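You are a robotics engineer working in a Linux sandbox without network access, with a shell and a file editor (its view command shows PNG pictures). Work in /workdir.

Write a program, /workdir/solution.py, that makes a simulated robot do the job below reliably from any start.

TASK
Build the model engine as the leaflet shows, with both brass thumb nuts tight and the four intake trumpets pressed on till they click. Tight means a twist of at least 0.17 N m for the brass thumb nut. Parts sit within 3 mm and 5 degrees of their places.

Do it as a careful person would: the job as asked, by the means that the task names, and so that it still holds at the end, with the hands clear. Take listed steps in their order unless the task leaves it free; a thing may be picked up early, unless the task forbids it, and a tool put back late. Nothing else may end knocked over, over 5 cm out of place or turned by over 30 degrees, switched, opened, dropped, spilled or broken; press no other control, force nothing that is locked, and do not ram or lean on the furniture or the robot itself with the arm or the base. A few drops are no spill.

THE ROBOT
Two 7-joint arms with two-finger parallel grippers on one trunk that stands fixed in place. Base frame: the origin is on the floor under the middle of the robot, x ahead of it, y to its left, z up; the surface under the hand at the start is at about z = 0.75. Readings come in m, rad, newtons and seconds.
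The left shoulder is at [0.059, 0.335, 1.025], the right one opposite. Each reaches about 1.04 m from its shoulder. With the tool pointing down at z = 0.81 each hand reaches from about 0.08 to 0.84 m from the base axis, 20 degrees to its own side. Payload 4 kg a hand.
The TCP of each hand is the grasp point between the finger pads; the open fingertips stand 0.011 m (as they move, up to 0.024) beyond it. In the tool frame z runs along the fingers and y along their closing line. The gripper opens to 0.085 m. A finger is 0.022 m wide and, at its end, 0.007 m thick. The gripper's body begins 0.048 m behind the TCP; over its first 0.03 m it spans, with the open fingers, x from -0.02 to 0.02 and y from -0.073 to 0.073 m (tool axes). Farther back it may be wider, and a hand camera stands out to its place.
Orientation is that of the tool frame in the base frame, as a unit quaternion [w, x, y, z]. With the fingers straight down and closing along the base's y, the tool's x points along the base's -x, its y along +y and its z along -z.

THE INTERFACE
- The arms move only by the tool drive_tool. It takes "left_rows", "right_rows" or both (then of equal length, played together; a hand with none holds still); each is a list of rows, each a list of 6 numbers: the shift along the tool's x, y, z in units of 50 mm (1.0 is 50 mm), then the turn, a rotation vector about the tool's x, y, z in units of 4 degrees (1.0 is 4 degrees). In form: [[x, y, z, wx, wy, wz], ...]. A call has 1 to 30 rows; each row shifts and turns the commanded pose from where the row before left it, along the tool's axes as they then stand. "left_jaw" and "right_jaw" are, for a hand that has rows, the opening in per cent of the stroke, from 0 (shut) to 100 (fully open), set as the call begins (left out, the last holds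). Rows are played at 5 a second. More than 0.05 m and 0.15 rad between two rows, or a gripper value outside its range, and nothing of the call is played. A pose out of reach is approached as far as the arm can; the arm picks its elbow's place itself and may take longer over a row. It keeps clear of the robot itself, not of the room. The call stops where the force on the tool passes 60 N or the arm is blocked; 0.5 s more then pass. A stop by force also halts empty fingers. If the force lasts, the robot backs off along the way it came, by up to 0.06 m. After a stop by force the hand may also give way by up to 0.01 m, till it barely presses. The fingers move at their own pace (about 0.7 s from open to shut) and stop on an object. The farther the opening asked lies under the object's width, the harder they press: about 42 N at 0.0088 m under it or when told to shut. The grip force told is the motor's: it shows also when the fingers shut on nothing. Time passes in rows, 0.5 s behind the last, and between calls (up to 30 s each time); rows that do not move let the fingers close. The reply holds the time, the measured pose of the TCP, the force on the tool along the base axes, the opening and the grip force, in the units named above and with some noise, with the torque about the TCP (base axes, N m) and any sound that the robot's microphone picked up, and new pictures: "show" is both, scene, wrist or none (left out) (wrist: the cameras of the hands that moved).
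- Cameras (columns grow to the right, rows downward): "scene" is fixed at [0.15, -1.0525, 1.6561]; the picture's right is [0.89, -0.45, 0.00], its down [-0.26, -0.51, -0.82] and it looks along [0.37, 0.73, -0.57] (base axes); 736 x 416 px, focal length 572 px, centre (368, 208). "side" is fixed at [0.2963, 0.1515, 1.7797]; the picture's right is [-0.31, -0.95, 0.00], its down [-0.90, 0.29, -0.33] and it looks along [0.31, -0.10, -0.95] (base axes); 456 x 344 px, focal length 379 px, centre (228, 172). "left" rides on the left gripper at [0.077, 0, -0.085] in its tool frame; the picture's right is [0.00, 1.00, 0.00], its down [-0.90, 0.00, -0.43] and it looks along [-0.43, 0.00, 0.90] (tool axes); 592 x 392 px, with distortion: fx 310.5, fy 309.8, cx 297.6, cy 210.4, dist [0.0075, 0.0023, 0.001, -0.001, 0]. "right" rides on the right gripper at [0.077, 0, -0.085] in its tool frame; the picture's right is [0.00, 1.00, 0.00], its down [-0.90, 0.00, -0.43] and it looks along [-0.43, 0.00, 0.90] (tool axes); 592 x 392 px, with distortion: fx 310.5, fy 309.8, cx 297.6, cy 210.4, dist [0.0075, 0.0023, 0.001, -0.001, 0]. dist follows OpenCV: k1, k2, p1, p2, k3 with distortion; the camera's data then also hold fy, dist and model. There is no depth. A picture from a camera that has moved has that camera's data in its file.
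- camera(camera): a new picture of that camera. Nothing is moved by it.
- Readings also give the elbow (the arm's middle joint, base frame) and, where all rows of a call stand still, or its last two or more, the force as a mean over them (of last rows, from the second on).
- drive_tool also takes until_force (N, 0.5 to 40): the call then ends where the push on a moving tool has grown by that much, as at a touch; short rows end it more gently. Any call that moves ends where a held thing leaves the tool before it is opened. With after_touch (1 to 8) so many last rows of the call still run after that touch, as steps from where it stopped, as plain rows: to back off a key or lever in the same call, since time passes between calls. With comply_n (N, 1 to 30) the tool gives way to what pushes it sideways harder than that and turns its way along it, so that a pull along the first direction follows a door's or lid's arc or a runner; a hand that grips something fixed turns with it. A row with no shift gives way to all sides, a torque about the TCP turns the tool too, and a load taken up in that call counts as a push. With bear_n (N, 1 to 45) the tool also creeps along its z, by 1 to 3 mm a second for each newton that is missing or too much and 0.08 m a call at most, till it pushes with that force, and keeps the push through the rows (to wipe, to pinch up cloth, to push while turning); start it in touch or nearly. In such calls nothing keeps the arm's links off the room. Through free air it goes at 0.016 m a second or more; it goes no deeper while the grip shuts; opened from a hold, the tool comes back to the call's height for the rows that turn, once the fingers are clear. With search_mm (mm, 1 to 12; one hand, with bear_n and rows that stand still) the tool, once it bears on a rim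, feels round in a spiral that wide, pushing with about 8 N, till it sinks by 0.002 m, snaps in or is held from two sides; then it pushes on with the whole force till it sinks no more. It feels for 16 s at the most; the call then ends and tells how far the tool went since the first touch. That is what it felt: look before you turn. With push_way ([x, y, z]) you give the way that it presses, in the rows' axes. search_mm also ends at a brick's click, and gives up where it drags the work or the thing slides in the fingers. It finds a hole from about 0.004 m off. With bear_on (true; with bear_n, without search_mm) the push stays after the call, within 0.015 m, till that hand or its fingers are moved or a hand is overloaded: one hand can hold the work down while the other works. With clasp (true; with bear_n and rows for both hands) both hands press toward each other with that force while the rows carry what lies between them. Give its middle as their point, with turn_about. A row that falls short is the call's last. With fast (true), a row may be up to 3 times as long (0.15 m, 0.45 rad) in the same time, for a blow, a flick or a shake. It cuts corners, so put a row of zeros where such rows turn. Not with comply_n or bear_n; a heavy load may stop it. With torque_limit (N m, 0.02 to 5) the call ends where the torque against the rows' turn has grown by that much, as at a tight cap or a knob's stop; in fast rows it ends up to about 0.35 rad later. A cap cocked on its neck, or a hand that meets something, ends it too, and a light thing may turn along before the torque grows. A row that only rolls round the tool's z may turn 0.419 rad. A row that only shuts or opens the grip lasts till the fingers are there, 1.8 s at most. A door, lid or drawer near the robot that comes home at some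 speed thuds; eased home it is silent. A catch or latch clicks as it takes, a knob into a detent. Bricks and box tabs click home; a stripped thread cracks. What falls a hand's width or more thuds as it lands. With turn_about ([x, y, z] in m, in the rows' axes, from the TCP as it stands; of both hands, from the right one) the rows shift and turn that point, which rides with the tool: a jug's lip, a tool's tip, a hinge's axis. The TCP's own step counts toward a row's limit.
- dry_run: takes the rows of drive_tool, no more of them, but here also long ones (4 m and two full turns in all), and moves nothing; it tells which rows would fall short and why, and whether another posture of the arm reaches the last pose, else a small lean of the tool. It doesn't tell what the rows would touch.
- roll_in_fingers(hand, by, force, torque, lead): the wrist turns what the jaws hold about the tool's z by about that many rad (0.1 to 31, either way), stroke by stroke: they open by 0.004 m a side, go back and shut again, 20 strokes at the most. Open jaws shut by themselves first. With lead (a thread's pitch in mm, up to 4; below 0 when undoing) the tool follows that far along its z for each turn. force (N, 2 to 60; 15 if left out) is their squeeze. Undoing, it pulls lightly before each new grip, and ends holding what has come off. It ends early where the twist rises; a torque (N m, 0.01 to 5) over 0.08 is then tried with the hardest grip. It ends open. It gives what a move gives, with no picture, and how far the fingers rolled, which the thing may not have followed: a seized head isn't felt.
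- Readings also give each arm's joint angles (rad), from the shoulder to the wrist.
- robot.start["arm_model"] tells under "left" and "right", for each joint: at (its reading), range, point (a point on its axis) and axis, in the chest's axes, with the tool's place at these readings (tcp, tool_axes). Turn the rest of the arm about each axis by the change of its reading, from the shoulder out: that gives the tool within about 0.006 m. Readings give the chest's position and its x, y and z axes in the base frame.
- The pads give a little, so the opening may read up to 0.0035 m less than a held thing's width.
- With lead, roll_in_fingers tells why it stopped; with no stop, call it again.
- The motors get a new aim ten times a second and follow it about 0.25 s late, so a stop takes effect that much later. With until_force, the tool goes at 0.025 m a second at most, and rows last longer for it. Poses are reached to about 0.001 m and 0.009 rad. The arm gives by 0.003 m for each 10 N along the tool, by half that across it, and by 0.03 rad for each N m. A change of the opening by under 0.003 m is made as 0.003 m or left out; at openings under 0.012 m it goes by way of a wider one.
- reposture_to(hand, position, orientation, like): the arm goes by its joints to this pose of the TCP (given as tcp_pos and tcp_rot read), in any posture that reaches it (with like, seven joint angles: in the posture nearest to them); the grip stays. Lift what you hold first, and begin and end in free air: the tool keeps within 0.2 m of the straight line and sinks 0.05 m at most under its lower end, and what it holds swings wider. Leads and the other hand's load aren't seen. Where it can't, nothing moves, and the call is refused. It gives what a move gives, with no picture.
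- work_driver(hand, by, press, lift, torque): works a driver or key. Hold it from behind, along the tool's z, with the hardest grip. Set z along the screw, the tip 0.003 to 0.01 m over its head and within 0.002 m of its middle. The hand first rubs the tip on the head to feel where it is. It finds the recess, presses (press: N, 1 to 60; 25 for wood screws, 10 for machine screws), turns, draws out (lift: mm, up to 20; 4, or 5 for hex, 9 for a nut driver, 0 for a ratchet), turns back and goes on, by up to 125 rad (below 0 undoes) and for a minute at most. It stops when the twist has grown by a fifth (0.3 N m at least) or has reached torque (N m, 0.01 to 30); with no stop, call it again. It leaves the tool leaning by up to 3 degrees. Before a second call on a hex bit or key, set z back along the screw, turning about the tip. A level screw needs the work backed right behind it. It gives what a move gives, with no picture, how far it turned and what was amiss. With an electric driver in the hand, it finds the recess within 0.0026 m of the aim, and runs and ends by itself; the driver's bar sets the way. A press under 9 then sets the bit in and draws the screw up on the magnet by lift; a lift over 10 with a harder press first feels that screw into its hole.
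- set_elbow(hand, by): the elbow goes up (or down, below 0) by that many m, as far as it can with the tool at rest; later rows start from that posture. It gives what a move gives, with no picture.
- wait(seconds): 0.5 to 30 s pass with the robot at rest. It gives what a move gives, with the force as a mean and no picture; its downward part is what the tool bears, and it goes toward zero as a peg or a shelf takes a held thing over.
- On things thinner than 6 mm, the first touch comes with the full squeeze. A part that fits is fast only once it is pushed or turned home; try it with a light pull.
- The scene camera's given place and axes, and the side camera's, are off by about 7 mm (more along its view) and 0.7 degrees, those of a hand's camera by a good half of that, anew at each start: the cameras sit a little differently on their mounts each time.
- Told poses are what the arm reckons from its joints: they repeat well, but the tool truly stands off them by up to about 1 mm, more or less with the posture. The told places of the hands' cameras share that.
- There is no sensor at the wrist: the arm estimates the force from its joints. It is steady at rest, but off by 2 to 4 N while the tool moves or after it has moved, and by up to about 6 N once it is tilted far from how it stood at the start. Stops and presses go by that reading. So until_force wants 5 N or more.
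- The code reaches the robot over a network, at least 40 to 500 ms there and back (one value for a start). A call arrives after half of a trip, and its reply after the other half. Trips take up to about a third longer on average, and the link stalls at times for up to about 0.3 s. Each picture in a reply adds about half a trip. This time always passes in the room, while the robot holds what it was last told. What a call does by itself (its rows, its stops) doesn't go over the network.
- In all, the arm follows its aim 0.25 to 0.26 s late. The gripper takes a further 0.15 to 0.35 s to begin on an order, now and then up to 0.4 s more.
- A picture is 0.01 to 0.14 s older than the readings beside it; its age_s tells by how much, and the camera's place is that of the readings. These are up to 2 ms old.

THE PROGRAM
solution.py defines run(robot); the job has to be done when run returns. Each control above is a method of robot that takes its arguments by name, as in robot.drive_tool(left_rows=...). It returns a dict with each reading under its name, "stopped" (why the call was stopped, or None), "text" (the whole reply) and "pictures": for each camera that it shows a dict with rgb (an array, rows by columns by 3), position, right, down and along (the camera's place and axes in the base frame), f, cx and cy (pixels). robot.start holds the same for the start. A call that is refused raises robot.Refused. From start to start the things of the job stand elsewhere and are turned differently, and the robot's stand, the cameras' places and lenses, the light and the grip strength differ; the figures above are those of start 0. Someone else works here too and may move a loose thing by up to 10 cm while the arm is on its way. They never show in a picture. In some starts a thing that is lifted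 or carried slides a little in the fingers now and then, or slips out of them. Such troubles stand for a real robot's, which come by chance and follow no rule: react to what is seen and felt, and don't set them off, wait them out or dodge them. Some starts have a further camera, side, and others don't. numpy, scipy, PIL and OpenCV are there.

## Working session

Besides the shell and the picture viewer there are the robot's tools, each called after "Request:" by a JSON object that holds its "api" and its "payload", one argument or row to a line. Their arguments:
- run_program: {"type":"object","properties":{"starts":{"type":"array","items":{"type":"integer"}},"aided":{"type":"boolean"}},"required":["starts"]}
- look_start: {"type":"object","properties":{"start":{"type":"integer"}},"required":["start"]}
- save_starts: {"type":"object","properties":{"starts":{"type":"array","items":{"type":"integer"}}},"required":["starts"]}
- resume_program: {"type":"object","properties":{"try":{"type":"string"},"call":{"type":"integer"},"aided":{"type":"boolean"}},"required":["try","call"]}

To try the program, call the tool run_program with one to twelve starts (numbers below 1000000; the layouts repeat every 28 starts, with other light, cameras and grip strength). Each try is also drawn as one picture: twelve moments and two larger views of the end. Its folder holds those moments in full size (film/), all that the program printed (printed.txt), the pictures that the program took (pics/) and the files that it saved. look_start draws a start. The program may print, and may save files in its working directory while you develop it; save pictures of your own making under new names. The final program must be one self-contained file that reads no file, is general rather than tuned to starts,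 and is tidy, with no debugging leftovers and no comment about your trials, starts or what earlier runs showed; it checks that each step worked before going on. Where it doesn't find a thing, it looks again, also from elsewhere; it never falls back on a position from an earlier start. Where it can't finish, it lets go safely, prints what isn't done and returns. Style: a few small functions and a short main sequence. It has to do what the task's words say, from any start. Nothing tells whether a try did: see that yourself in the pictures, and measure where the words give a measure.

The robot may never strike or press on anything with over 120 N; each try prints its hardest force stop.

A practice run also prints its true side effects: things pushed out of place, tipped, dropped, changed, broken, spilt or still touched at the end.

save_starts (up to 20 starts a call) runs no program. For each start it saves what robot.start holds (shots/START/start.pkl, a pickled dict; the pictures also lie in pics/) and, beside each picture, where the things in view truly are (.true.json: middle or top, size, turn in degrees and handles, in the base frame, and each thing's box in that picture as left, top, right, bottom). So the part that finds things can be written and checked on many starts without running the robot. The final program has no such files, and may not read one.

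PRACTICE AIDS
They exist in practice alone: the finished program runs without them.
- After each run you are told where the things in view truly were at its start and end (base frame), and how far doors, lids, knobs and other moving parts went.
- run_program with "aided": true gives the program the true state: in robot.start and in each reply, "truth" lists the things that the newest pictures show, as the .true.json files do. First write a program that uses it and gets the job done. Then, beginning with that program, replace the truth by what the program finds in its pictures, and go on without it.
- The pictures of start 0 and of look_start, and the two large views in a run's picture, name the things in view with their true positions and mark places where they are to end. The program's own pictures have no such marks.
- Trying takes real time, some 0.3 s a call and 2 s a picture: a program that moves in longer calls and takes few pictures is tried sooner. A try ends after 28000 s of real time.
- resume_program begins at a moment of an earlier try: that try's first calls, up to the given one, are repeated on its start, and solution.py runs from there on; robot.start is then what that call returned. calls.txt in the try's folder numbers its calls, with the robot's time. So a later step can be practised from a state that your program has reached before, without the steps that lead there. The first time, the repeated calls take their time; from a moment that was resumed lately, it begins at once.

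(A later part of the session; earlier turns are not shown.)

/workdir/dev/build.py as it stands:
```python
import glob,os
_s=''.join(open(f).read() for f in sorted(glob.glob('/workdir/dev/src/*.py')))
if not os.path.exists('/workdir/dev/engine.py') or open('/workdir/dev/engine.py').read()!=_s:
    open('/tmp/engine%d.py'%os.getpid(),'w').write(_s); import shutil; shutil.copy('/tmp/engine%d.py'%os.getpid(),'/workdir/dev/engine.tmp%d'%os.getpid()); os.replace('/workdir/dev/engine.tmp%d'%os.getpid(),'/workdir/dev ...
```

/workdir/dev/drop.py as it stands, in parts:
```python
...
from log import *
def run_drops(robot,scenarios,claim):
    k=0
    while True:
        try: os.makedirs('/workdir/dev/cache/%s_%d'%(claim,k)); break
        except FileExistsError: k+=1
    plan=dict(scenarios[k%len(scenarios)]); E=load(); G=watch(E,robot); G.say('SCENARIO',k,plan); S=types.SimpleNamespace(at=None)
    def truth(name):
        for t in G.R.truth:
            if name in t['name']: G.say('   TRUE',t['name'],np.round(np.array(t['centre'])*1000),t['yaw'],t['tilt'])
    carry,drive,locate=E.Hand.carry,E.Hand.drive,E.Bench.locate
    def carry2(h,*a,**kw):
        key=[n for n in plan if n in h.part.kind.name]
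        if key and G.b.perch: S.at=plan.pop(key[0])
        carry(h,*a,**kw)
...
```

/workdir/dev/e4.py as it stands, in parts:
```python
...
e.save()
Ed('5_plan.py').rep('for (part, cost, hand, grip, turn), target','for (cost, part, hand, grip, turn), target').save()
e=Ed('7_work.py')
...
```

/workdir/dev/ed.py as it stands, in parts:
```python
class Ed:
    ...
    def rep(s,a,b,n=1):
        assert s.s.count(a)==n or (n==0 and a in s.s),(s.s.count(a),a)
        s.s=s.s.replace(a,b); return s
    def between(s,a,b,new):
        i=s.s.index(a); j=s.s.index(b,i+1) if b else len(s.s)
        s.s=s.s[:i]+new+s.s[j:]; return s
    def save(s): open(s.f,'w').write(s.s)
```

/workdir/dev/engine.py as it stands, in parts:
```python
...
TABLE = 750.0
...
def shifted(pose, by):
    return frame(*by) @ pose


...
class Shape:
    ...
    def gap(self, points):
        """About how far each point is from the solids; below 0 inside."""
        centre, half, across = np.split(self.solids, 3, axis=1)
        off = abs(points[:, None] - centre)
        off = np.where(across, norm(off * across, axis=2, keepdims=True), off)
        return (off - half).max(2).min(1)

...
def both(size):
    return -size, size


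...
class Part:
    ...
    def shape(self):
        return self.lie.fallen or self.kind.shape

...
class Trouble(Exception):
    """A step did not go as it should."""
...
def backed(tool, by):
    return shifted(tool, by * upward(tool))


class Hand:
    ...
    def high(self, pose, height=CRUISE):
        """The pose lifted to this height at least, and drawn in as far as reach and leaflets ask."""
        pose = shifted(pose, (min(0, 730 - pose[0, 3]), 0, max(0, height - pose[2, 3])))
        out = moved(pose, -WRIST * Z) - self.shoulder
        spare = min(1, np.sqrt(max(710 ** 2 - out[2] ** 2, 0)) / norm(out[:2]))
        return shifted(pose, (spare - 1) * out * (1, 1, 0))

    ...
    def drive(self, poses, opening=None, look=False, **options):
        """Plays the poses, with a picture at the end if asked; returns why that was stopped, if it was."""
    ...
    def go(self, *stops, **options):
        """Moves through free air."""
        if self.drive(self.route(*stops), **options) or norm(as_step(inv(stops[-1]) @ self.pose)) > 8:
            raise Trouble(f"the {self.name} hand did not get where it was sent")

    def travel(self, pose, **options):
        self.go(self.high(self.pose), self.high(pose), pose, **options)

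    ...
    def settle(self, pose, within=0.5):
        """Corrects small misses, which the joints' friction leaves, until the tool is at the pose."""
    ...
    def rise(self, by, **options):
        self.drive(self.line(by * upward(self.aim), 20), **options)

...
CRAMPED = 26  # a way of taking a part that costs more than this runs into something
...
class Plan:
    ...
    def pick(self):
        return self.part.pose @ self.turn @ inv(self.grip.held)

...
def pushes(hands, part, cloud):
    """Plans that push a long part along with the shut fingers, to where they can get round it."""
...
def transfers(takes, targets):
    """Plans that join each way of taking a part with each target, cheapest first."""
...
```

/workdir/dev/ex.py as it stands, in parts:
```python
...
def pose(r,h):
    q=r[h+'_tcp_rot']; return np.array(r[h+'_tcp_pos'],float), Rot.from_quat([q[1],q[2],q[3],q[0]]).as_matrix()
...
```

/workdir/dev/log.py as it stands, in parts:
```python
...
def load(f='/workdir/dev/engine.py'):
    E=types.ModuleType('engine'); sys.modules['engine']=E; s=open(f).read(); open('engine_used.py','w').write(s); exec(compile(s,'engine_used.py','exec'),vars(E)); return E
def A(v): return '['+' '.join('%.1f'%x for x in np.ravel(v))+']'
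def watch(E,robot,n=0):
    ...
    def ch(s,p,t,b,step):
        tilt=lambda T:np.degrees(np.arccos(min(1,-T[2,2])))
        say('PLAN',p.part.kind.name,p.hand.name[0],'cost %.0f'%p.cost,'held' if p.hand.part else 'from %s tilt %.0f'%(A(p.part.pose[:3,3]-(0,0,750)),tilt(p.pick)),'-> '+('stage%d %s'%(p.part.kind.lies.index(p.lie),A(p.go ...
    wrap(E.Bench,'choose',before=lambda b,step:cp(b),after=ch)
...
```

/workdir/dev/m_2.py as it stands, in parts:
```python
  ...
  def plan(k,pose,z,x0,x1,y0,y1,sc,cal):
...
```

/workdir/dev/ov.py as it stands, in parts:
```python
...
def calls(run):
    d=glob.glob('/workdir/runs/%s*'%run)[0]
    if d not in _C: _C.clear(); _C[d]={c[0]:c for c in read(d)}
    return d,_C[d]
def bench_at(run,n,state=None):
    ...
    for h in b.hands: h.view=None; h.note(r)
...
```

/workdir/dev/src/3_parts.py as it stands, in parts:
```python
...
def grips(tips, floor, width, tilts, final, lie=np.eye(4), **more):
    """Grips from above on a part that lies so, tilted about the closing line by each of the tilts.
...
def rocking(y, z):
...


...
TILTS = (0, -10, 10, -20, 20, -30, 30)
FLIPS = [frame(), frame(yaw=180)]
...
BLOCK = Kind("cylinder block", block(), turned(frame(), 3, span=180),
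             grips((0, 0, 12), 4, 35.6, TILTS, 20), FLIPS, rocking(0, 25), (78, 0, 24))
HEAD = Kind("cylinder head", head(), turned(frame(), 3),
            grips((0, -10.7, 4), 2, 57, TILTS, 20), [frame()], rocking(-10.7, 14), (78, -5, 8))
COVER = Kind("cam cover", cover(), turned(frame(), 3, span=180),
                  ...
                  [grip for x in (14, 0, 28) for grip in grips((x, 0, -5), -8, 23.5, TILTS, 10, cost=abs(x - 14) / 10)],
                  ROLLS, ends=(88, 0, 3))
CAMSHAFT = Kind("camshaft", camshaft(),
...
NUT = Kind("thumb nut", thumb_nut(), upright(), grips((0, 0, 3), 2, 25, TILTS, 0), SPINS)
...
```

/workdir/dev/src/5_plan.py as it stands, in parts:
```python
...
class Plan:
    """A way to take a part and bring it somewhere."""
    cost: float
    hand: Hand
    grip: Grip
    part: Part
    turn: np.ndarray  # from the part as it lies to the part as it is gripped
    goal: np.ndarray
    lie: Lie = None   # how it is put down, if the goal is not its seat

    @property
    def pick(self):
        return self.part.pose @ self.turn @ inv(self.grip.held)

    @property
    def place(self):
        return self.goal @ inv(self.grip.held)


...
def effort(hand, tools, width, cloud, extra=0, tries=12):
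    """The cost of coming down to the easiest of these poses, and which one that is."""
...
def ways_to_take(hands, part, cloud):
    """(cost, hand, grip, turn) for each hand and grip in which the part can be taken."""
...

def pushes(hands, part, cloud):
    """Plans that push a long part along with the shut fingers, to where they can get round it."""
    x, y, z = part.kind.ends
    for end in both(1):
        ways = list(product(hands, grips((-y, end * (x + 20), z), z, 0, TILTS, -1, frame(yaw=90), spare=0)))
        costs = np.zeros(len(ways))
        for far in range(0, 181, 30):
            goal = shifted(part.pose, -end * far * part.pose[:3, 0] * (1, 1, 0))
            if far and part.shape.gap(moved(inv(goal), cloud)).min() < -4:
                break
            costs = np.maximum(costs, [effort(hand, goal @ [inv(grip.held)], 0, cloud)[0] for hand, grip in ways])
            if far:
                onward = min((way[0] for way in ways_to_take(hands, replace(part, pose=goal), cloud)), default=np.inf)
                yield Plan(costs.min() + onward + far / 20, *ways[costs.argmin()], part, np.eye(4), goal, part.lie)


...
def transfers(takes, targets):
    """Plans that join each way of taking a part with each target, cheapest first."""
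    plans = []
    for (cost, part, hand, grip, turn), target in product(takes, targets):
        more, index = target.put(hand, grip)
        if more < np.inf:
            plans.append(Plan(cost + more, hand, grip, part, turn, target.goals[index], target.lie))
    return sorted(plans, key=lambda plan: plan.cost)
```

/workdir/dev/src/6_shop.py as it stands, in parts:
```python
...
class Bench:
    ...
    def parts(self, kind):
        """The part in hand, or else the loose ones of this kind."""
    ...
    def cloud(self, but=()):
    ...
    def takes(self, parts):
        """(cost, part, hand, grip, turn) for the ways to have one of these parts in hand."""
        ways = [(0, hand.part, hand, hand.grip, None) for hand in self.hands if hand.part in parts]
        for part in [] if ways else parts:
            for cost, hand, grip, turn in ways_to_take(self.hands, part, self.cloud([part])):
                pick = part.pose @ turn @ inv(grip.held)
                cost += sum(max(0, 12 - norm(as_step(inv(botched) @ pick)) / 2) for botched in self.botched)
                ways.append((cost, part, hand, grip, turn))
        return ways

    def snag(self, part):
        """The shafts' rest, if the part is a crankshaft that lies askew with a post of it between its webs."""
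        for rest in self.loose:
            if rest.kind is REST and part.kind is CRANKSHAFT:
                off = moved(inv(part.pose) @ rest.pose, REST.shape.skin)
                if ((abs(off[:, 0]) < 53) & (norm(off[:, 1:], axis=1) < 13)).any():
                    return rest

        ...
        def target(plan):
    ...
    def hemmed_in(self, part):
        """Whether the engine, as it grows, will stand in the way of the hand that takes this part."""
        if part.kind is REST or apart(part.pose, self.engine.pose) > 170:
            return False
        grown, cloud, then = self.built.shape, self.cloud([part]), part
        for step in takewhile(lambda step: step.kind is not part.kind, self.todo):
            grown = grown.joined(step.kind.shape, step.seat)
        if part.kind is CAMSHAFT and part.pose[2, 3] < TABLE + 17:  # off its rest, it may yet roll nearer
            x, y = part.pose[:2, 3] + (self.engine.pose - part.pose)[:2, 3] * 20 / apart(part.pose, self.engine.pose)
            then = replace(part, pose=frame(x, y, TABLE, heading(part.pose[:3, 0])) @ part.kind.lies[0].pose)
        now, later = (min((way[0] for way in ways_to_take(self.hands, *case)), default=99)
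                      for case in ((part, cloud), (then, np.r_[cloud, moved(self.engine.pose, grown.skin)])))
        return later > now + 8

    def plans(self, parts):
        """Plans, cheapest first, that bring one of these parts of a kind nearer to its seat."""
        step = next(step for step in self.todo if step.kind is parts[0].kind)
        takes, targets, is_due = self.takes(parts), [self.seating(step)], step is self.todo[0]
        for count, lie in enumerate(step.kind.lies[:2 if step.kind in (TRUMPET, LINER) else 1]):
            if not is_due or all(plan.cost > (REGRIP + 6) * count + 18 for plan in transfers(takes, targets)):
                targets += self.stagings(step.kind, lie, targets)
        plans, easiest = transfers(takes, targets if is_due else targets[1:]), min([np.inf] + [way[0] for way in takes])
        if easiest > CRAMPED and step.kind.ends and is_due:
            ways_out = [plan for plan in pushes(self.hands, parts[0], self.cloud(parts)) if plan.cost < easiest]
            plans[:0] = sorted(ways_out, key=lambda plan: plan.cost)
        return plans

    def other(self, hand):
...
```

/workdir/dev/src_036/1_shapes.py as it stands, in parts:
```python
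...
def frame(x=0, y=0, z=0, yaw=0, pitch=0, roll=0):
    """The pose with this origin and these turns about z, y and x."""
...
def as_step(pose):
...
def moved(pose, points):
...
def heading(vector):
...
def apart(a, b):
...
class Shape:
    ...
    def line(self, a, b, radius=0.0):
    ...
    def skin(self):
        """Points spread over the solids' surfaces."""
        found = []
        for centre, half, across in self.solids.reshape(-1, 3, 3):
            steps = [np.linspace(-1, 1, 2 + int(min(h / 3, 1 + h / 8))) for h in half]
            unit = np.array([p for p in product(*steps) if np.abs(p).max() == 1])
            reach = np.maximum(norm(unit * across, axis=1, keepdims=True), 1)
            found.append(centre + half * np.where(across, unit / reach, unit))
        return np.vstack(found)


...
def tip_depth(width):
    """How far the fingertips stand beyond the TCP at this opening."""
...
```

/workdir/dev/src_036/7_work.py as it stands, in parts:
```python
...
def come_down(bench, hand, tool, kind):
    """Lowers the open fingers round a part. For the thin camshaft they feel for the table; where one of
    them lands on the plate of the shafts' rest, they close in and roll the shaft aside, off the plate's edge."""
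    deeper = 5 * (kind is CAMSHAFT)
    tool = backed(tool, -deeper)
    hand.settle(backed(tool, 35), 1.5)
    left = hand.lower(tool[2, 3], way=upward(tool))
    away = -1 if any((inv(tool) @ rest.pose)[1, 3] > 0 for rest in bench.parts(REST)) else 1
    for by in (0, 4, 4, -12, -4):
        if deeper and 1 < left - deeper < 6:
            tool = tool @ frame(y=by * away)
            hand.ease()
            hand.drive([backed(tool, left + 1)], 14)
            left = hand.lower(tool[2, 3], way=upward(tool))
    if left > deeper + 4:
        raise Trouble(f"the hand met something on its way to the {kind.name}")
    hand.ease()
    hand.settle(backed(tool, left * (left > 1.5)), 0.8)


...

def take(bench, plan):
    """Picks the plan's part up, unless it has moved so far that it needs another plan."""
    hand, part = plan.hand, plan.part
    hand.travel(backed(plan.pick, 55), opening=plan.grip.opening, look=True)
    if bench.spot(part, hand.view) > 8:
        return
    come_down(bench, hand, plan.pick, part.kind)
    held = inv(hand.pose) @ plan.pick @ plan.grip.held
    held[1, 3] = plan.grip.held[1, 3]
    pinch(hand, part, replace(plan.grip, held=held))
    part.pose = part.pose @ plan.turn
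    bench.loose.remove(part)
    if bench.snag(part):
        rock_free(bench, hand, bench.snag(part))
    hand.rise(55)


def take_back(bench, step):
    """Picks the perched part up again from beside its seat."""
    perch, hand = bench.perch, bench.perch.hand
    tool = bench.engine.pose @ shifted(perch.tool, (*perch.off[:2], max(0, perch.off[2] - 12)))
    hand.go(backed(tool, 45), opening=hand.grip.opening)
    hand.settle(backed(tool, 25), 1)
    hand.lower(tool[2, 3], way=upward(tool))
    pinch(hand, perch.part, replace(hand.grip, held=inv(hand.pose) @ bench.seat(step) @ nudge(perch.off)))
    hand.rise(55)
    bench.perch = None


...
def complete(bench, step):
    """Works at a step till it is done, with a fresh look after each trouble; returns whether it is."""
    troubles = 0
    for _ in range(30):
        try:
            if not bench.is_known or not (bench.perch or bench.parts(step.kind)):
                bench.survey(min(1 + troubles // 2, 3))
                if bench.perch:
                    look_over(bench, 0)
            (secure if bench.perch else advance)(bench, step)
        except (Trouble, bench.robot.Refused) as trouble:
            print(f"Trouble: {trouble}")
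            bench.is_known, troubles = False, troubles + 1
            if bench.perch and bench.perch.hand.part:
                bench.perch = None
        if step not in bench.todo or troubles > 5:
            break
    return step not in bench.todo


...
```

View /workdir/view/a.png

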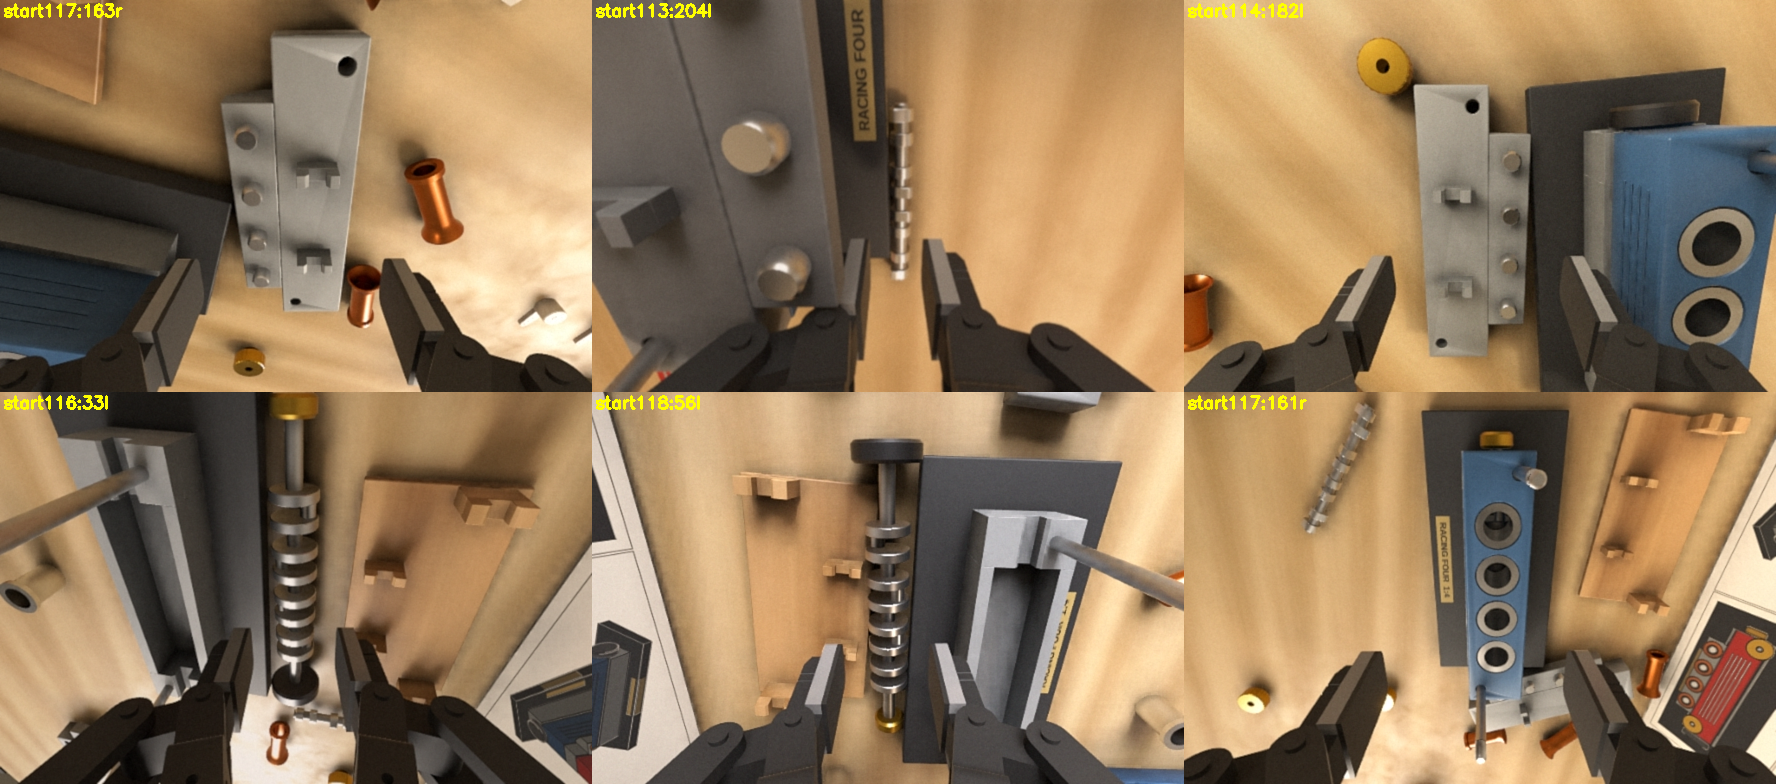

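```bash
cd /workdir/dev; cat ed.py; python - <<'E'
from ed import Ed
e=Ed('src/1_shapes.py')
e.rep("2 + int(min(h / 3, 1 + h / 8))","2 + int(min(h / 3, 1 + h / 5))")
e.save()
e=Ed('src/3_parts.py')
e.rep("""             grips((0, 0, 12), 4, 35.6, TILTS, 20), FLIPS, rocking(0, 25), (78, 0, 24))""",
"""             grips((0, 0, 12), 4, 35.6, TILTS, 20) + grips((0, 0, 24), 4, 35.6, TILTS[:3], 20, cost=8),
             FLIPS, rocking(0, 25), (78, 0, 24))""")
e.rep("""            grips((0, -10.7, 4), 2, 57, TILTS, 20), [frame()], rocking(-10.7, 14), (78, -5, 8))""",
"""            grips((0, -10.7, 4), 2, 57, TILTS, 20) + grips((0, 0, 22), 21, 58, TILTS[:3], -1, frame(yaw=90), cost=4),
            [frame()], rocking(-10.7, 14), (78, -5, 8))""")
e.save()
e=Ed('src/6_shop.py')
e.rep("""                pick = part.pose @ turn @ inv(grip.held)
                cost += sum(max(0, 12 - norm(as_step(inv(botched) @ pick)) / 2) for botched in self.botched)
                ways.append((cost, part, hand, grip, turn))
        return ways
""","""                ways.append((cost + self.wariness(part.pose @ turn @ inv(grip.held)), part, hand, grip, turn))
        return ways

    def wariness(self, pick):
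        \"\"\"A cost for each pick that has failed at this place, and more if it was much like this one.\"\"\"
        return sum(10 + max(0, 12 - norm(as_step(inv(botched) @ pick)) / 2)
                   for botched in self.botched if apart(botched, pick) < 40)

    def ways_out(self, part, easiest):
        \"\"\"Plans, cheapest first, that push a part out of a spot in which even its easiest grip is cramped.\"\"\"
        found = pushes(self.hands, part, self.cloud([part])) if easiest > CRAMPED and part.kind.ends else []
        found = [replace(plan, cost=plan.cost + self.wariness(plan.pick)) for plan in found]
        return sorted((plan for plan in found if plan.cost < easiest + 10), key=lambda plan: plan.cost)
""")
e.rep("""        plans, easiest = transfers(takes, targets if is_due else targets[1:]), min([np.inf] + [way[0] for way in takes])
        if easiest > CRAMPED and step.kind.ends and is_due:
            ways_out = [plan for plan in pushes(self.hands, parts[0], self.cloud(parts)) if plan.cost < easiest]
            plans[:0] = sorted(ways_out, key=lambda plan: plan.cost)
        return plans
""","""        if not is_due:
            return transfers(takes, targets[1:])
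        return self.ways_out(parts[0], min((way[0] for way in takes), default=np.inf)) + transfers(takes, targets)
""")
e.save()
e=Ed('src/7_work.py')
e.rep("""    hand.settle(backed(tool, 35), 1.5)
    left =""","""    hand.settle(backed(tool, 55 + deeper), 1.5)
    left =""")
e.rep('''def take(bench, plan):
    """Picks the plan's part up, unless it has moved so far that it needs another plan."""
    hand, part = plan.hand, plan.part
    hand.travel(backed(plan.pick, 55), opening=plan.grip.opening, look=True)
''','''def approach(plan):
    """Brings the hand over the plan's part; the last of the way by feel, if there is little room."""
    care = {"until_force": 20} if plan.cost > CRAMPED else {}
    if care:
        plan.hand.travel(plan.hand.high(plan.pick), opening=plan.grip.opening)
    plan.hand.travel(backed(plan.pick, 55), opening=plan.grip.opening, look=True, **care)


def shove(bench, plan):
    """Pushes the plan's part along the table with the shut fingers."""
    hand, way = plan.hand, (plan.goal - plan.part.pose)[:3, 3]
    approach(plan)
    come_down(bench, hand, plan.pick, plan.part.kind)
    hand.drive(hand.line(way + 12 * way / norm(way), 8), until_force=15)
    hand.rise(55)
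    raise Trouble(f"the {plan.part.kind.name} had to be pushed out of a tight spot")


def take(bench, plan):
    """Picks the plan's part up, unless it has moved so far that it needs another plan."""
    hand, part = plan.hand, plan.part
    approach(plan)
''')
e.rep("""        take(bench, plan)
        bench.botched.pop()""","""        (take if plan.grip.width else shove)(bench, plan)
        bench.botched.pop()""")
e.rep("""    hand.go(backed(tool, 45), opening=hand.grip.opening)
    come_down(bench, hand, tool, NUT)""","""    hand.go(backed(tool, 55), opening=hand.grip.opening)
    come_down(bench, hand, tool, NUT)""")
e.rep("troubles > 5","troubles > 6")
e.save()
e=Ed('log.py')
e.rep("""'-> '+('stage%d""","""'-> '+('PUSH %s'%A((p.goal-p.part.pose)[:2,3]) if not p.grip.width else 'stage%d""")
e.rep("""'%.1fs'%t,'J56'""","""'w%.0f'%p.grip.width,'%.1fs'%t,'J56'""")
e.save()
E
python build.py; cat > t_p1.py <<'E'
from ov import *
for a in sys.argv[1:]:
    run,n=a.split(':'); b,_=bench_at(run,int(n),int(n)); K=b.todo[0].kind; part=b.parts(K)[0]; b.perch=None
    print(a,K.name,(inv(b.engine.pose)@part.pose)[:3,3].round(),'yaw %.0f'%heading((inv(b.engine.pose)@part.pose)[:3,0]),'easiest %.1f'%min(w[0] for w in b.takes([part])))
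    for k in range(3):
        t=time.process_time(); p=b.plans(b.parts(K))[0]
        print('   %.0f'%p.cost,p.hand.name,'w',p.grip.width,'tilt %.0f'%np.degrees(np.arccos(-p.pick[2,2])),'tips',moved(inv(part.pose)@p.pick,tip_depth(p.grip.width)*Z).round(),'to',(inv(part.pose)@p.goal)[:3,3].round(),'stage' if p.lie else 'seat','%.1fs'%(time.process_time()-t))
        b.botched.append(p.pick)
E
time python t_p1.py 036_start117:161 036_start113:202 036_start114:179 036_start116:30 036_start118:53
```

```text
class Ed:
    def __init__(s,f): s.f=f if '/' in f else '/workdir/dev/src/'+f; s.s=open(s.f).read()
    def rep(s,a,b,n=1):
        assert s.s.count(a)==n or (n==0 and a in s.s),(s.s.count(a),a)
        s.s=s.s.replace(a,b); return s
    def between(s,a,b,new):
        i=s.s.index(a); j=s.s.index(b,i+1) if b else len(s.s)
        s.s=s.s[:i]+new+s.s[j:]; return s
    def save(s): open(s.f,'w').write(s.s)
036_start117:161 cylinder head [143.  56.  -0.] yaw -72 easiest 5.6
   26 right w 58 tilt 0 tips [ 0. -0. 22.] to [ 163. -117.    0.] stage 1.5s
   37 right w 58 tilt 0 tips [ 0. -0. 22.] to [ 163. -117.    0.] stage 1.4s
   41 right w 0 tilt 10 tips [-98.  -5.  10.] to [120.  -0.  -0.] stage 2.3s
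036_start113:202 camshaft [-70. -53.   6.] yaw 179 easiest 31.5
   35 right w 0 tilt 20 tips [-71.  -0.  -0.] to [60. -0. -0.] stage 9.6s
   44 left w 12 tilt 0 tips [ 0. -0. -4.] to [-69. -55. 108.] seat 9.5s
   50 right w 0 tilt 30 tips [71.  0.  1.] to [-30.  -0.   0.] stage 9.5s
036_start114:179 cylinder head [26. 93. -0.] yaw -5 easiest 5.5
   26 right w 58 tilt 0 tips [-0.  0. 22.] to [ -13. -210.    0.] stage 1.4s
   36 left w 58 tilt 0 tips [-0. -0. 22.] to [ -13. -210.    0.] stage 1.4s
   9 left w 0 tilt 0 tips [-98.  -5.   8.] to [30.  0.  0.] stage 3.8s
036_start116:30 crankshaft [-7. 65. 13.] yaw 3 easiest 28.4
   17 right w 0 tilt 2 tips [108.  -0.   3.] to [-120.   -0.    5.] stage 13.6s
   17 left w 0 tilt 2 tips [-108.   -0.    3.] to [120.   0.  -5.] stage 14.5s
   34 left w 23.5 tilt 2 tips [14.  0. -5.] to [  5. -65.  26.] seat 14.0s
036_start118:53 crankshaft [18. 61. 14.] yaw 2 easiest 29.5
   36 right w 0 tilt 2 tips [108.   0.   3.] to [-30.   0.   1.] stage 13.0s
   36 left w 0 tilt 10 tips [-108.    0.    5.] to [90. -0. -4.] stage 12.8s
   37 left w 23.5 tilt 12 tips [28.  0. -5.] to [-19. -60.  26.] seat 13.3sTraceback (most recent call last):
  File "<stdin>", line 81, in <module>
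  File "/workdir/dev/ed.py", line 2, in __init__
    def __init__(s,f): s.f=f if '/' in f else '/workdir/dev/src/'+f; s.s=open(s.f).read()
                                                                         ~~~~^^^^^
FileNotFoundError: [Errno 2] No such file or directory: '/workdir/dev/src/log.py'

real	2m6.278s
user	2m5.011s
sys	0m0.186s
```

```bash
cd /workdir/dev; python - <<'E'
from ed import Ed
e=Ed('./log.py')
e.rep("""'-> '+('stage%d""","""'-> '+('PUSH %s'%A((p.goal-p.part.pose)[:2,3]) if not p.grip.width else 'stage%d""")
e.rep("""'%.1fs'%t,'J56'""","""'w%.0f'%p.grip.width,'%.1fs'%t,'J56'""")
e.save()
Ed('3_parts.py').rep("ends=(88, 0, 3)","ends=(88, 0, 5)").save()
E
python build.py; grep PLAN ../runs/034_start100*/log.txt | cut -c1-130; cat > t_p2.py <<'E'
from ov import *
import re,cProfile,pstats
for run in sys.argv[1:]:
    d=glob.glob('/workdir/runs/%s*'%run)[0]; L=[l for l in open(d+'/log.txt') if 'PLAN' in l]; ns=sorted(int(f.split('_')[-1][:-4]) for f in glob.glob(d+'/state_*.pkl'))
    for l in L:
        n=max(m for m in ns if m<=int(l.split()[0])); b,_=bench_at(run,n,n); K=b.todo[0].kind; b.perch=None
        if K.name not in l or not b.parts(K): continue
        t=time.process_time(); p=b.plans(b.parts(K))[0]; tilt=lambda T:np.degrees(np.arccos(min(1,-T[2,2])))
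        print(l[16:105].strip().ljust(90),'||',p.hand.name[0],'%.0f'%p.cost,'w',p.grip.width,'' if p.turn is None else '%.0f'%tilt(p.pick),'stage' if p.lie else 'seat','%.0f'%tilt(p.place),'%.1fs'%(time.process_time()-t))
E
python t_p2.py 034_start100 034_start111
```

```text
  10   44 PLAN crankshaft l cost 9 from [724.5 42.5 24.6] tilt 20 -> seat tilt 0 0.7s J56 [22.5 73.3]
  27   71 PLAN cylinder block l cost 2 from [455.7 217.2 0.1] tilt 0 -> seat tilt 0 1.4s J56 [14.1 71.3]
  48  104 PLAN cylinder liner l cost 6 from [484.6 94.7 -0.1] tilt 10 -> seat tilt 10 0.6s J56 [13.9 72.8]
  63  127 PLAN cylinder liner l cost 6 from [565.8 191.3 -0.1] tilt 10 -> seat tilt 10 0.6s J56 [11.4 78.7]
  80  152 PLAN cylinder liner l cost 6 from [659.0 292.3 0.2] tilt 10 -> seat tilt 10 0.3s J56 [25.9 76.8]
  94  176 PLAN cylinder liner l cost 7 from [785.5 233.0 0.1] tilt 20 -> seat tilt 20 0.2s J56 [25.6 80.0]
 111  202 PLAN cylinder head l cost 5 from [366.0 -144.4 -0.2] tilt 0 -> seat tilt 0 0.1s J56 [3.6 63.4]
 130  236 PLAN camshaft r cost 5 from [670.0 -128.5 7.5] tilt 14 -> seat tilt 10 0.3s J56 [0.2 72.1]
 147  288 PLAN camshaft r cost 5 from [600.5 -145.0 5.8] tilt 10 -> seat tilt 10 0.2s J56 [16.8 76.7]
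 165  316 PLAN cam cover l cost 6 from [719.2 229.4 0.3] tilt 0 -> seat tilt 0 0.1s J56 [5.1 72.8]
 187  350 PLAN thumb nut r cost 23 from [578.3 -298.7 -0.2] tilt 0 -> stage0 [380.0 80.0] tilt 0 0.3s J56 [-1.1 72.3]
 200  374 PLAN thumb nut l cost 5 from [380.0 80.0 0.0] tilt 0 -> seat tilt 0 0.1s J56 [3.5 72.3]
 227  598 PLAN thumb nut r cost 6 from [722.0 -313.2 -0.2] tilt 0 -> seat tilt 0 0.1s J56 [-3.4 72.3]
 253  808 PLAN intake trumpet r cost 25 from [418.4 -67.2 9.1] tilt 35 -> stage0 [380.0 80.0] tilt 52 0.8s J56 [-21.3 82.4]
 266  838 PLAN intake trumpet l cost 3 from [380.0 80.0 0.0] tilt 0 -> seat tilt 0 0.4s J56 [7.8 72.4]
 301  888 PLAN intake trumpet r cost 25 from [485.5 -81.4 8.9] tilt 45 -> stage0 [400.0 -40.0] tilt 42 0.7s J56 [13.8 73.7]
 317  915 PLAN intake trumpet l cost 3 from [400.0 -40.0 0.0] tilt 0 -> seat tilt 0 0.3s J56 [9.2 72.8]
 344  952 PLAN intake trumpet l cost 42 from [451.1 28.8 8.9] tilt 0 -> stage1 [449.5 181.8] tilt 0 2.4s J56 [25.5 82.1]
 355  972 PLAN intake trumpet l cost 25 from [449.5 181.8 9.2] tilt 45 -> stage0 [380.0 260.0] tilt 43 0.4s J56 [35.2 46.9]
 366  992 PLAN intake trumpet l cost 3 from [380.0 260.0 0.0] tilt 0 -> seat tilt 0 0.1s J56 [48.6 65.1]
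 394 1035 PLAN intake trumpet r cost 43 from [658.8 -230.1 8.6] tilt 0 -> stage1 [449.5 -181.8] tilt 0 2.1s J56 [-2.3 72.1]
 405 1053 PLAN intake trumpet r cost 26 from [449.5 -181.8 9.2] tilt 45 -> stage0 [380.0 -260.0] tilt 42 0.5s J56 [-11.8 41.4]
 419 1076 PLAN intake trumpet r cost 4 from [380.0 -260.0 0.0] tilt 0 -> seat tilt 0 0.2s J56 [20.9 47.5]
rankshaft l cost 9 from [724.5 42.5 24.6] tilt 20 -> seat tilt 0 0.7s J56 [22.5 73.3]      || l 9 w 23.5 22 seat 10 0.9s
ylinder block l cost 2 from [455.7 217.2 0.1] tilt 0 -> seat tilt 0 1.4s J56 [14.1 71.3]   || l 2 w 35.6 0 seat 0 0.2s
ylinder liner l cost 6 from [484.6 94.7 -0.1] tilt 10 -> seat tilt 10 0.6s J56 [13.9 72.8  || l 7 w 24 10 seat 10 1.1s
ylinder liner l cost 6 from [565.8 191.3 -0.1] tilt 10 -> seat tilt 10 0.6s J56 [11.4 78.  || l 7 w 24 10 seat 10 1.0s
ylinder liner l cost 6 from [659.0 292.3 0.2] tilt 10 -> seat tilt 10 0.3s J56 [25.9 76.8  || l 7 w 24 10 seat 10 0.5s
ylinder liner l cost 7 from [785.5 233.0 0.1] tilt 20 -> seat tilt 20 0.2s J56 [25.6 80.0  || l 7 w 24 20 seat 20 0.4s
ylinder head l cost 5 from [366.0 -144.4 -0.2] tilt 0 -> seat tilt 0 0.1s J56 [3.6 63.4]   || l 5 w 57 0 seat 0 0.1s
amshaft r cost 5 from [670.0 -128.5 7.5] tilt 14 -> seat tilt 10 0.3s J56 [0.2 72.1]       || r 5 w 12 14 seat 10 0.5s
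amshaft r cost 5 from [600.5 -145.0 5.8] tilt 10 -> seat tilt 10 0.2s J56 [16.8 76.7]      || r 5 w 12 10 seat 10 0.3s
am cover l cost 6 from [719.2 229.4 0.3] tilt 0 -> seat tilt 0 0.1s J56 [5.1 72.8]         || l 6 w 35 0 seat 0 0.1s
humb nut r cost 23 from [578.3 -298.7 -0.2] tilt 0 -> stage0 [380.0 80.0] tilt 0 0.3s J56  || r 23 w 25 0 stage 0 0.5s
humb nut l cost 5 from [380.0 80.0 0.0] tilt 0 -> seat tilt 0 0.1s J56 [3.5 72.3]          || l 5 w 25 0 seat 0 0.2s
humb nut r cost 6 from [722.0 -313.2 -0.2] tilt 0 -> seat tilt 0 0.1s J56 [-3.4 72.3]      || r 6 w 25 0 seat 0 0.1s
ntake trumpet r cost 25 from [418.4 -67.2 9.1] tilt 35 -> stage0 [380.0 80.0] tilt 52 0.8  || r 25 w 14.2 35 stage 52 1.2s
ntake trumpet l cost 3 from [380.0 80.0 0.0] tilt 0 -> seat tilt 0 0.4s J56 [7.8 72.4]     || l 3 w 22 0 seat 0 0.7s
ntake trumpet r cost 25 from [485.5 -81.4 8.9] tilt 45 -> stage0 [400.0 -40.0] tilt 42 0.  || r 25 w 14.2 45 stage 42 1.1s
ntake trumpet l cost 3 from [400.0 -40.0 0.0] tilt 0 -> seat tilt 0 0.3s J56 [9.2 72.8]    || l 3 w 22 0 seat 0 0.5s
ntake trumpet l cost 42 from [451.1 28.8 8.9] tilt 0 -> stage1 [449.5 181.8] tilt 0 2.4s   || l 42 w 14.2 0 stage 0 3.0s
ntake trumpet l cost 25 from [449.5 181.8 9.2] tilt 45 -> stage0 [380.0 260.0] tilt 43 0.  || l 25 w 14.2 45 stage 43 0.7s
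ntake trumpet l cost 3 from [380.0 260.0 0.0] tilt 0 -> seat tilt 0 0.1s J56 [48.6 65.1]   || l 3 w 22 0 seat 0 0.2s
ntake trumpet r cost 43 from [658.8 -230.1 8.6] tilt 0 -> stage1 [449.5 -181.8] tilt 0 2.  || r 44 w 42 0 stage 0 3.1s
ntake trumpet r cost 26 from [449.5 -181.8 9.2] tilt 45 -> stage0 [380.0 -260.0] tilt 42   || r 26 w 14.2 45 stage 42 0.8s
ntake trumpet r cost 4 from [380.0 -260.0 0.0] tilt 0 -> seat tilt 0 0.2s J56 [20.9 47.5]  || r 5 w 22 0 seat 0 0.2s
rankshaft l cost 9 from [729.8 28.6 24.8] tilt 20 -> seat tilt 0 0.7s J56 [37.8 79.1]      || l 9 w 23.5 20 seat 0 0.9s
ylinder block l cost 2 from [539.7 212.4 0.1] tilt 0 -> seat tilt 0 1.3s J56 [10.9 73.1]   || l 2 w 35.6 0 seat 0 0.2s
ylinder liner l cost 6 from [435.9 123.5 -0.0] tilt 10 -> seat tilt 10 0.8s J56 [28.8 74.  || l 6 w 24 10 seat 10 1.2s
ylinder liner l cost 6 from [459.6 43.9 -0.1] tilt 10 -> seat tilt 10 0.8s J56 [26.2 77.1  || l 6 w 24 10 seat 10 1.2s
ylinder liner l cost 6 from [606.8 293.5 -0.0] tilt 10 -> seat tilt 10 0.7s J56 [38.7 79.  || l 7 w 24 10 seat 10 1.1s
ylinder liner l cost 6 from [662.7 319.9 -0.0] tilt 10 -> seat tilt 10 0.6s J56 [35.4 78.  || l 7 w 24 10 seat 10 1.0s
ylinder liner l cost 6 from [607.2 166.1 -0.0] tilt 10 -> seat tilt 10 0.5s J56 [38.0 83.  || l 7 w 24 10 seat 10 0.9s
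ylinder head r cost 5 from [609.0 -216.8 -0.4] tilt 0 -> seat tilt 0 0.1s J56 [3.3 72.3]   || r 5 w 57 0 seat 0 0.1s
amshaft r cost 4 from [380.5 -79.5 6.4] tilt 0 -> seat tilt 0 0.1s J56 [12.3 76.6]         || r 4 w 12 0 seat 0 0.2s
am cover l cost 8 from [747.7 246.1 0.2] tilt 0 -> seat tilt 0 0.1s J56 [8.8 72.9]         || l 8 w 35 0 seat 0 0.1s
humb nut r cost 10 from [696.7 -120.4 0.0] tilt 0 -> seat tilt 0 0.3s J56 [1.6 72.0]       || r 10 w 25 0 seat 0 0.4s
humb nut r cost 23 from [745.6 -100.5 -0.1] tilt 10 -> stage0 [460.0 -200.0] tilt 10 0.4s  || r 23 w 25 10 stage 10 0.6s
humb nut r cost 5 from [460.0 -200.0 0.0] tilt 0 -> seat tilt 0 0.1s J56 [13.6 40.9]       || r 5 w 25 0 seat 0 0.2s
ntake trumpet r cost 42 from [429.8 -38.0 9.2] tilt 5 -> stage1 [389.5 41.8] tilt 5 2.3s   || r 42 w 42 5 stage 5 3.6s
ntake trumpet l cost 24 from [389.5 41.8 9.2] tilt 45 -> stage0 [460.0 200.0] tilt 43 0.6  || l 24 w 14.2 45 stage 43 0.9s
ntake trumpet l cost 3 from [460.0 200.0 0.0] tilt 0 -> seat tilt 0 0.3s J56 [29.5 76.6]   || l 3 w 22 0 seat 0 0.3s
ntake trumpet r cost 43 from [735.7 -184.7 9.1] tilt 10 -> stage1 [470.5 -218.2] tilt 10   || r 43 w 14.2 10 stage 10 3.2s
ntake trumpet r cost 25 from [470.5 -218.2 9.2] tilt 45 -> stage0 [380.0 -260.0] tilt 42   || r 25 w 14.2 45 stage 42 0.9s
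ntake trumpet r cost 4 from [380.0 -260.0 0.0] tilt 0 -> seat tilt 0 0.2s J56 [10.6 49.6]  || r 4 w 22 0 seat 0 0.2s
ntake trumpet r cost 43 from [760.3 -247.1 9.0] tilt 15 -> stage1 [449.5 -181.8] tilt 0 2  || r 43 w 42 15 stage 0 3.1s
ntake trumpet r cost 25 from [449.5 -181.8 9.2] tilt 45 -> stage0 [440.0 20.0] tilt 43 0.  || r 25 w 14.2 45 stage 43 0.9s
ntake trumpet l cost 3 from [440.0 20.0 0.0] tilt 0 -> seat tilt 0 0.3s J56 [-1.8 71.6]    || l 3 w 22 0 seat 0 0.5s
ntake trumpet r cost 49 from [811.5 -284.7 9.1] tilt 20 -> stage1 [409.5 18.2] tilt 20 2.  || r 49 w 14.2 20 stage 20 3.2s
ntake trumpet r cost 25 from [409.5 18.2 9.2] tilt 45 -> stage0 [460.0 -200.0] tilt 43 0.  || r 26 w 14.2 45 stage 43 1.2s
ntake trumpet r cost 4 from [460.0 -200.0 0.0] tilt 0 -> seat tilt 0 0.2s J56 [37.0 50.2]  || r 4 w 22 0 seat 0 0.3s
```

```bash
cd /workdir/dev; python - <<'E'
from ed import Ed
e=Ed('5_plan.py')
e.rep("""    lie: Lie = None   # how it is put down, if the goal is not its seat
""","""    lie: Lie          # how it is put down, if the goal is not its seat
    is_cramped: bool
""")
e.rep("""    x, y, z = part.kind.ends
    for end in both(1):
        ways = list(product(hands, grips((-y, end * (x + 20), z), z, 0, TILTS, -1, frame(yaw=90), spare=0)))
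        costs = np.zeros(len(ways))
        for far in range(0, 181, 30):
            goal = shifted(part.pose, -end * far * part.pose[:3, 0] * (1, 1, 0))
            if far and part.shape.gap(moved(inv(goal), cloud)).min() < -4:
                break
            costs = np.maximum(costs, [effort(hand, goal @ [inv(grip.held)], 0, cloud)[0] for hand, grip in ways])
            if far:
                onward = min((way[0] for way in ways_to_take(hands, replace(part, pose=goal), cloud)), default=np.inf)
                yield Plan(costs.min() + onward + far / 20, *ways[costs.argmin()], part, np.eye(4), goal, part.lie)
""","""    x, y, z = part.kind.ends
    for end in both(1):
        ways = list(product(hands, grips((-y, end * (x + 20), z), z, 0, TILTS, -1, frame(yaw=90), spare=0)))
        costs = np.zeros(len(ways))
        for far in range(0, 181, 30):
            goal = shifted(part.pose, -end * far * part.pose[:3, 0] * (1, 1, 0))
            if far and part.shape.gap(moved(inv(goal), cloud)).min() < -4:
                break
            costs = np.maximum(costs, [effort(hand, goal @ [inv(grip.held)], 0, cloud)[0] for hand, grip in ways])
            if far and costs.min() < np.inf:
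                cost = costs.min() + far / 20 + easiest(ways_to_take(hands, replace(part, pose=goal), cloud))
                yield Plan(cost, *ways[costs.argmin()], part, np.eye(4), goal, part.lie, True)
""")
e.rep('''def pushes(hands''','''def easiest(ways):
    return min((way[0] for way in ways), default=99)


def pushes(hands''')
e.rep("target.goals[index], target.lie))","target.goals[index], target.lie, cost > CRAMPED))")
e.save()
e=Ed('6_shop.py')
e.between("    def ways_out(","    def snag(",'''    def ways_out(self, part, least):
        """Plans, cheapest first, that push a part on the table out of a spot where taking it costs at least so much."""
        if least < CRAMPED or not part.kind.ends or part.pose[2, 3] > TABLE + part.kind.lies[0].pose[2, 3] + 4:
            return []
        found = [replace(plan, cost=plan.cost + self.wariness(plan.pick))
                 for plan in pushes(self.hands, part, self.cloud([part]))]
        return sorted((plan for plan in found if plan.cost < least + 10), key=lambda plan: plan.cost)

''')
e.rep("min((way[0] for way in takes), default=np.inf))","easiest(takes))")
e.rep("""        now, later = (min((way[0] for way in ways_to_take(self.hands, *case)), default=99)
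                      for case in ((part, cloud), (then, np.r_[cloud, moved(self.engine.pose, grown.skin)])))
        return later > now + 8
""","""        later = easiest(ways_to_take(self.hands, then, np.r_[cloud, moved(self.engine.pose, grown.skin)]))
        return later > easiest(ways_to_take(self.hands, part, cloud)) + 8
""")
e.save()
e=Ed('7_work.py')
e.rep("""    care = {"until_force": 20} if plan.cost > CRAMPED else {}
    if care:
        plan.hand.travel(plan.hand.high(plan.pick), opening=plan.grip.opening)
    plan.hand.travel(backed(plan.pick, 55), opening=plan.grip.opening, look=True, **care)
""","""    hand, options = plan.hand, {"opening": plan.grip.opening}
    if plan.is_cramped:
        hand.travel(hand.high(plan.pick), **options)
        options["until_force"] = 20
    hand.travel(backed(plan.pick, 55), look=True, **options)
""")
e.save()
e=Ed('./drop.py')
e.rep("def run_drops(robot,scenarios,claim):","def run_drops(robot,scenarios,claim,same=None):")
e.rep("    plan=dict(scenarios[k%len(scenarios)]);","""    import glob
    for d in glob.glob('/workdir/runs/%s_*'%same) if same else []:
        if np.allclose(pickle.load(open(d+'/calls.pkl','rb'))[3]['left_tcp_pos'],robot.start['left_tcp_pos'],atol=3e-4): k=int(open(d+'/log.txt').readline().split()[3])
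    plan=dict(scenarios[k%len(scenarios)]);""")
e.save()
E
python build.py; head -qn1 ../runs/036_*/log.txt; ls -d ../runs/036*; python t_p1.py 036_start118:53 036_start114:179; sed -i "s/'d036')/'d037','036')/" ../solution.py; cat ../solution.py
cat > mon.sh <<'E'
#!/bin/bash
while true; do echo "$(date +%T) $(cat /sys/fs/cgroup/memory.current 2>/dev/null | awk '{printf "%d",$1/1e6}') $(free -m | awk '/Mem/{print $3,$7}') | $(ps -eo rss,comm | awk '/python/&&$1>50000{printf "%d ",$1/1000}')"; sleep 5; done
E
chmod +x mon.sh; (setsid nohup ./mon.sh > mon.txt 2>&1 &) ; sleep 1; cat mon.txt; cat /sys/fs/cgroup/memory.max /sys/fs/cgroup/memory.events 2>/dev/null; cp -r src src_037
```

```text
   0    0 SCENARIO 1 {'block': 0.5, 'liner': 0.95, 'cover': 0.4, 'nut': 0.9}
   0    0 SCENARIO 0 {'crank': 0.9, 'liner': 0.3, 'camshaft': 0.5, 'trumpet': 0.6}
   0    0 SCENARIO 3 {'liner': 0.7, 'head': 0.8, 'cover': 0.9, 'nut': 0.5}
   0    0 SCENARIO 4 {'crank': 0.8, 'block': 0.8, 'camshaft': 0.8, 'nut': 0.75}
   0    0 SCENARIO 5 {'block': 0.25, 'head': 0.6, 'cover': 0.7, 'trumpet': 0.8}
   0    0 SCENARIO 2 {'crank': 0.6, 'head': 0.4, 'camshaft': 0.95, 'trumpet': 0.95}
../runs/036_start112
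../runs/036_start113
../runs/036_start114
../runs/036_start116
../runs/036_start117
../runs/036_start118
036_start118:53 crankshaft [18. 61. 14.] yaw 2 easiest 29.5
   19 left w 0 tilt 10 tips [-108.    0.    7.] to [60. -0. -2.] stage 13.6s
   35 right w 0 tilt 2 tips [108.   0.   5.] to [-30.   0.   1.] stage 13.1s
   37 left w 23.5 tilt 12 tips [28.  0. -5.] to [-19. -60.  26.] seat 13.0s
036_start114:179 cylinder head [26. 93. -0.] yaw -5 easiest 5.5
   26 right w 58 tilt 0 tips [-0.  0. 22.] to [ -13. -210.    0.] stage 1.6s
   36 left w 58 tilt 0 tips [-0. -0. 22.] to [ -13. -210.    0.] stage 1.5s
   9 left w 0 tilt 0 tips [-98.  -5.   8.] to [30.  0.  0.] stage 3.9s
import sys; sys.path.insert(0,'/workdir/dev')
from drop import *
def run(robot):
    run_drops(robot,[dict(crank=.9,liner=.3,camshaft=.5,trumpet=.6),dict(block=.5,liner=.95,cover=.4,nut=.9),dict(crank=.6,head=.4,camshaft=.95,trumpet=.95),
      dict(liner=.7,head=.8,cover=.9,nut=.5),dict(crank=.8,block=.8,camshaft=.8,nut=.75),dict(block=.25,head=.6,cover=.7,trumpet=.8)],'d037','036')
bash: line 398: setsid: command not found
```

```bash
cd /workdir/dev; python - <<'E'
import subprocess
subprocess.Popen(['bash','/workdir/dev/mon.sh'],stdout=open('/workdir/dev/mon.txt','w'),stderr=subprocess.STDOUT,start_new_session=True)
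E
sleep 6; cat mon.txt; free -m; which ps awk
```

```text
21:13:07  366 3618 | 
21:13:12  367 3616 | 
               total        used        free      shared  buff/cache   available
Mem:            3984         367        3252          13         598        3616
Swap:              0           0           0
/sbin/ps
/bin/awk
```

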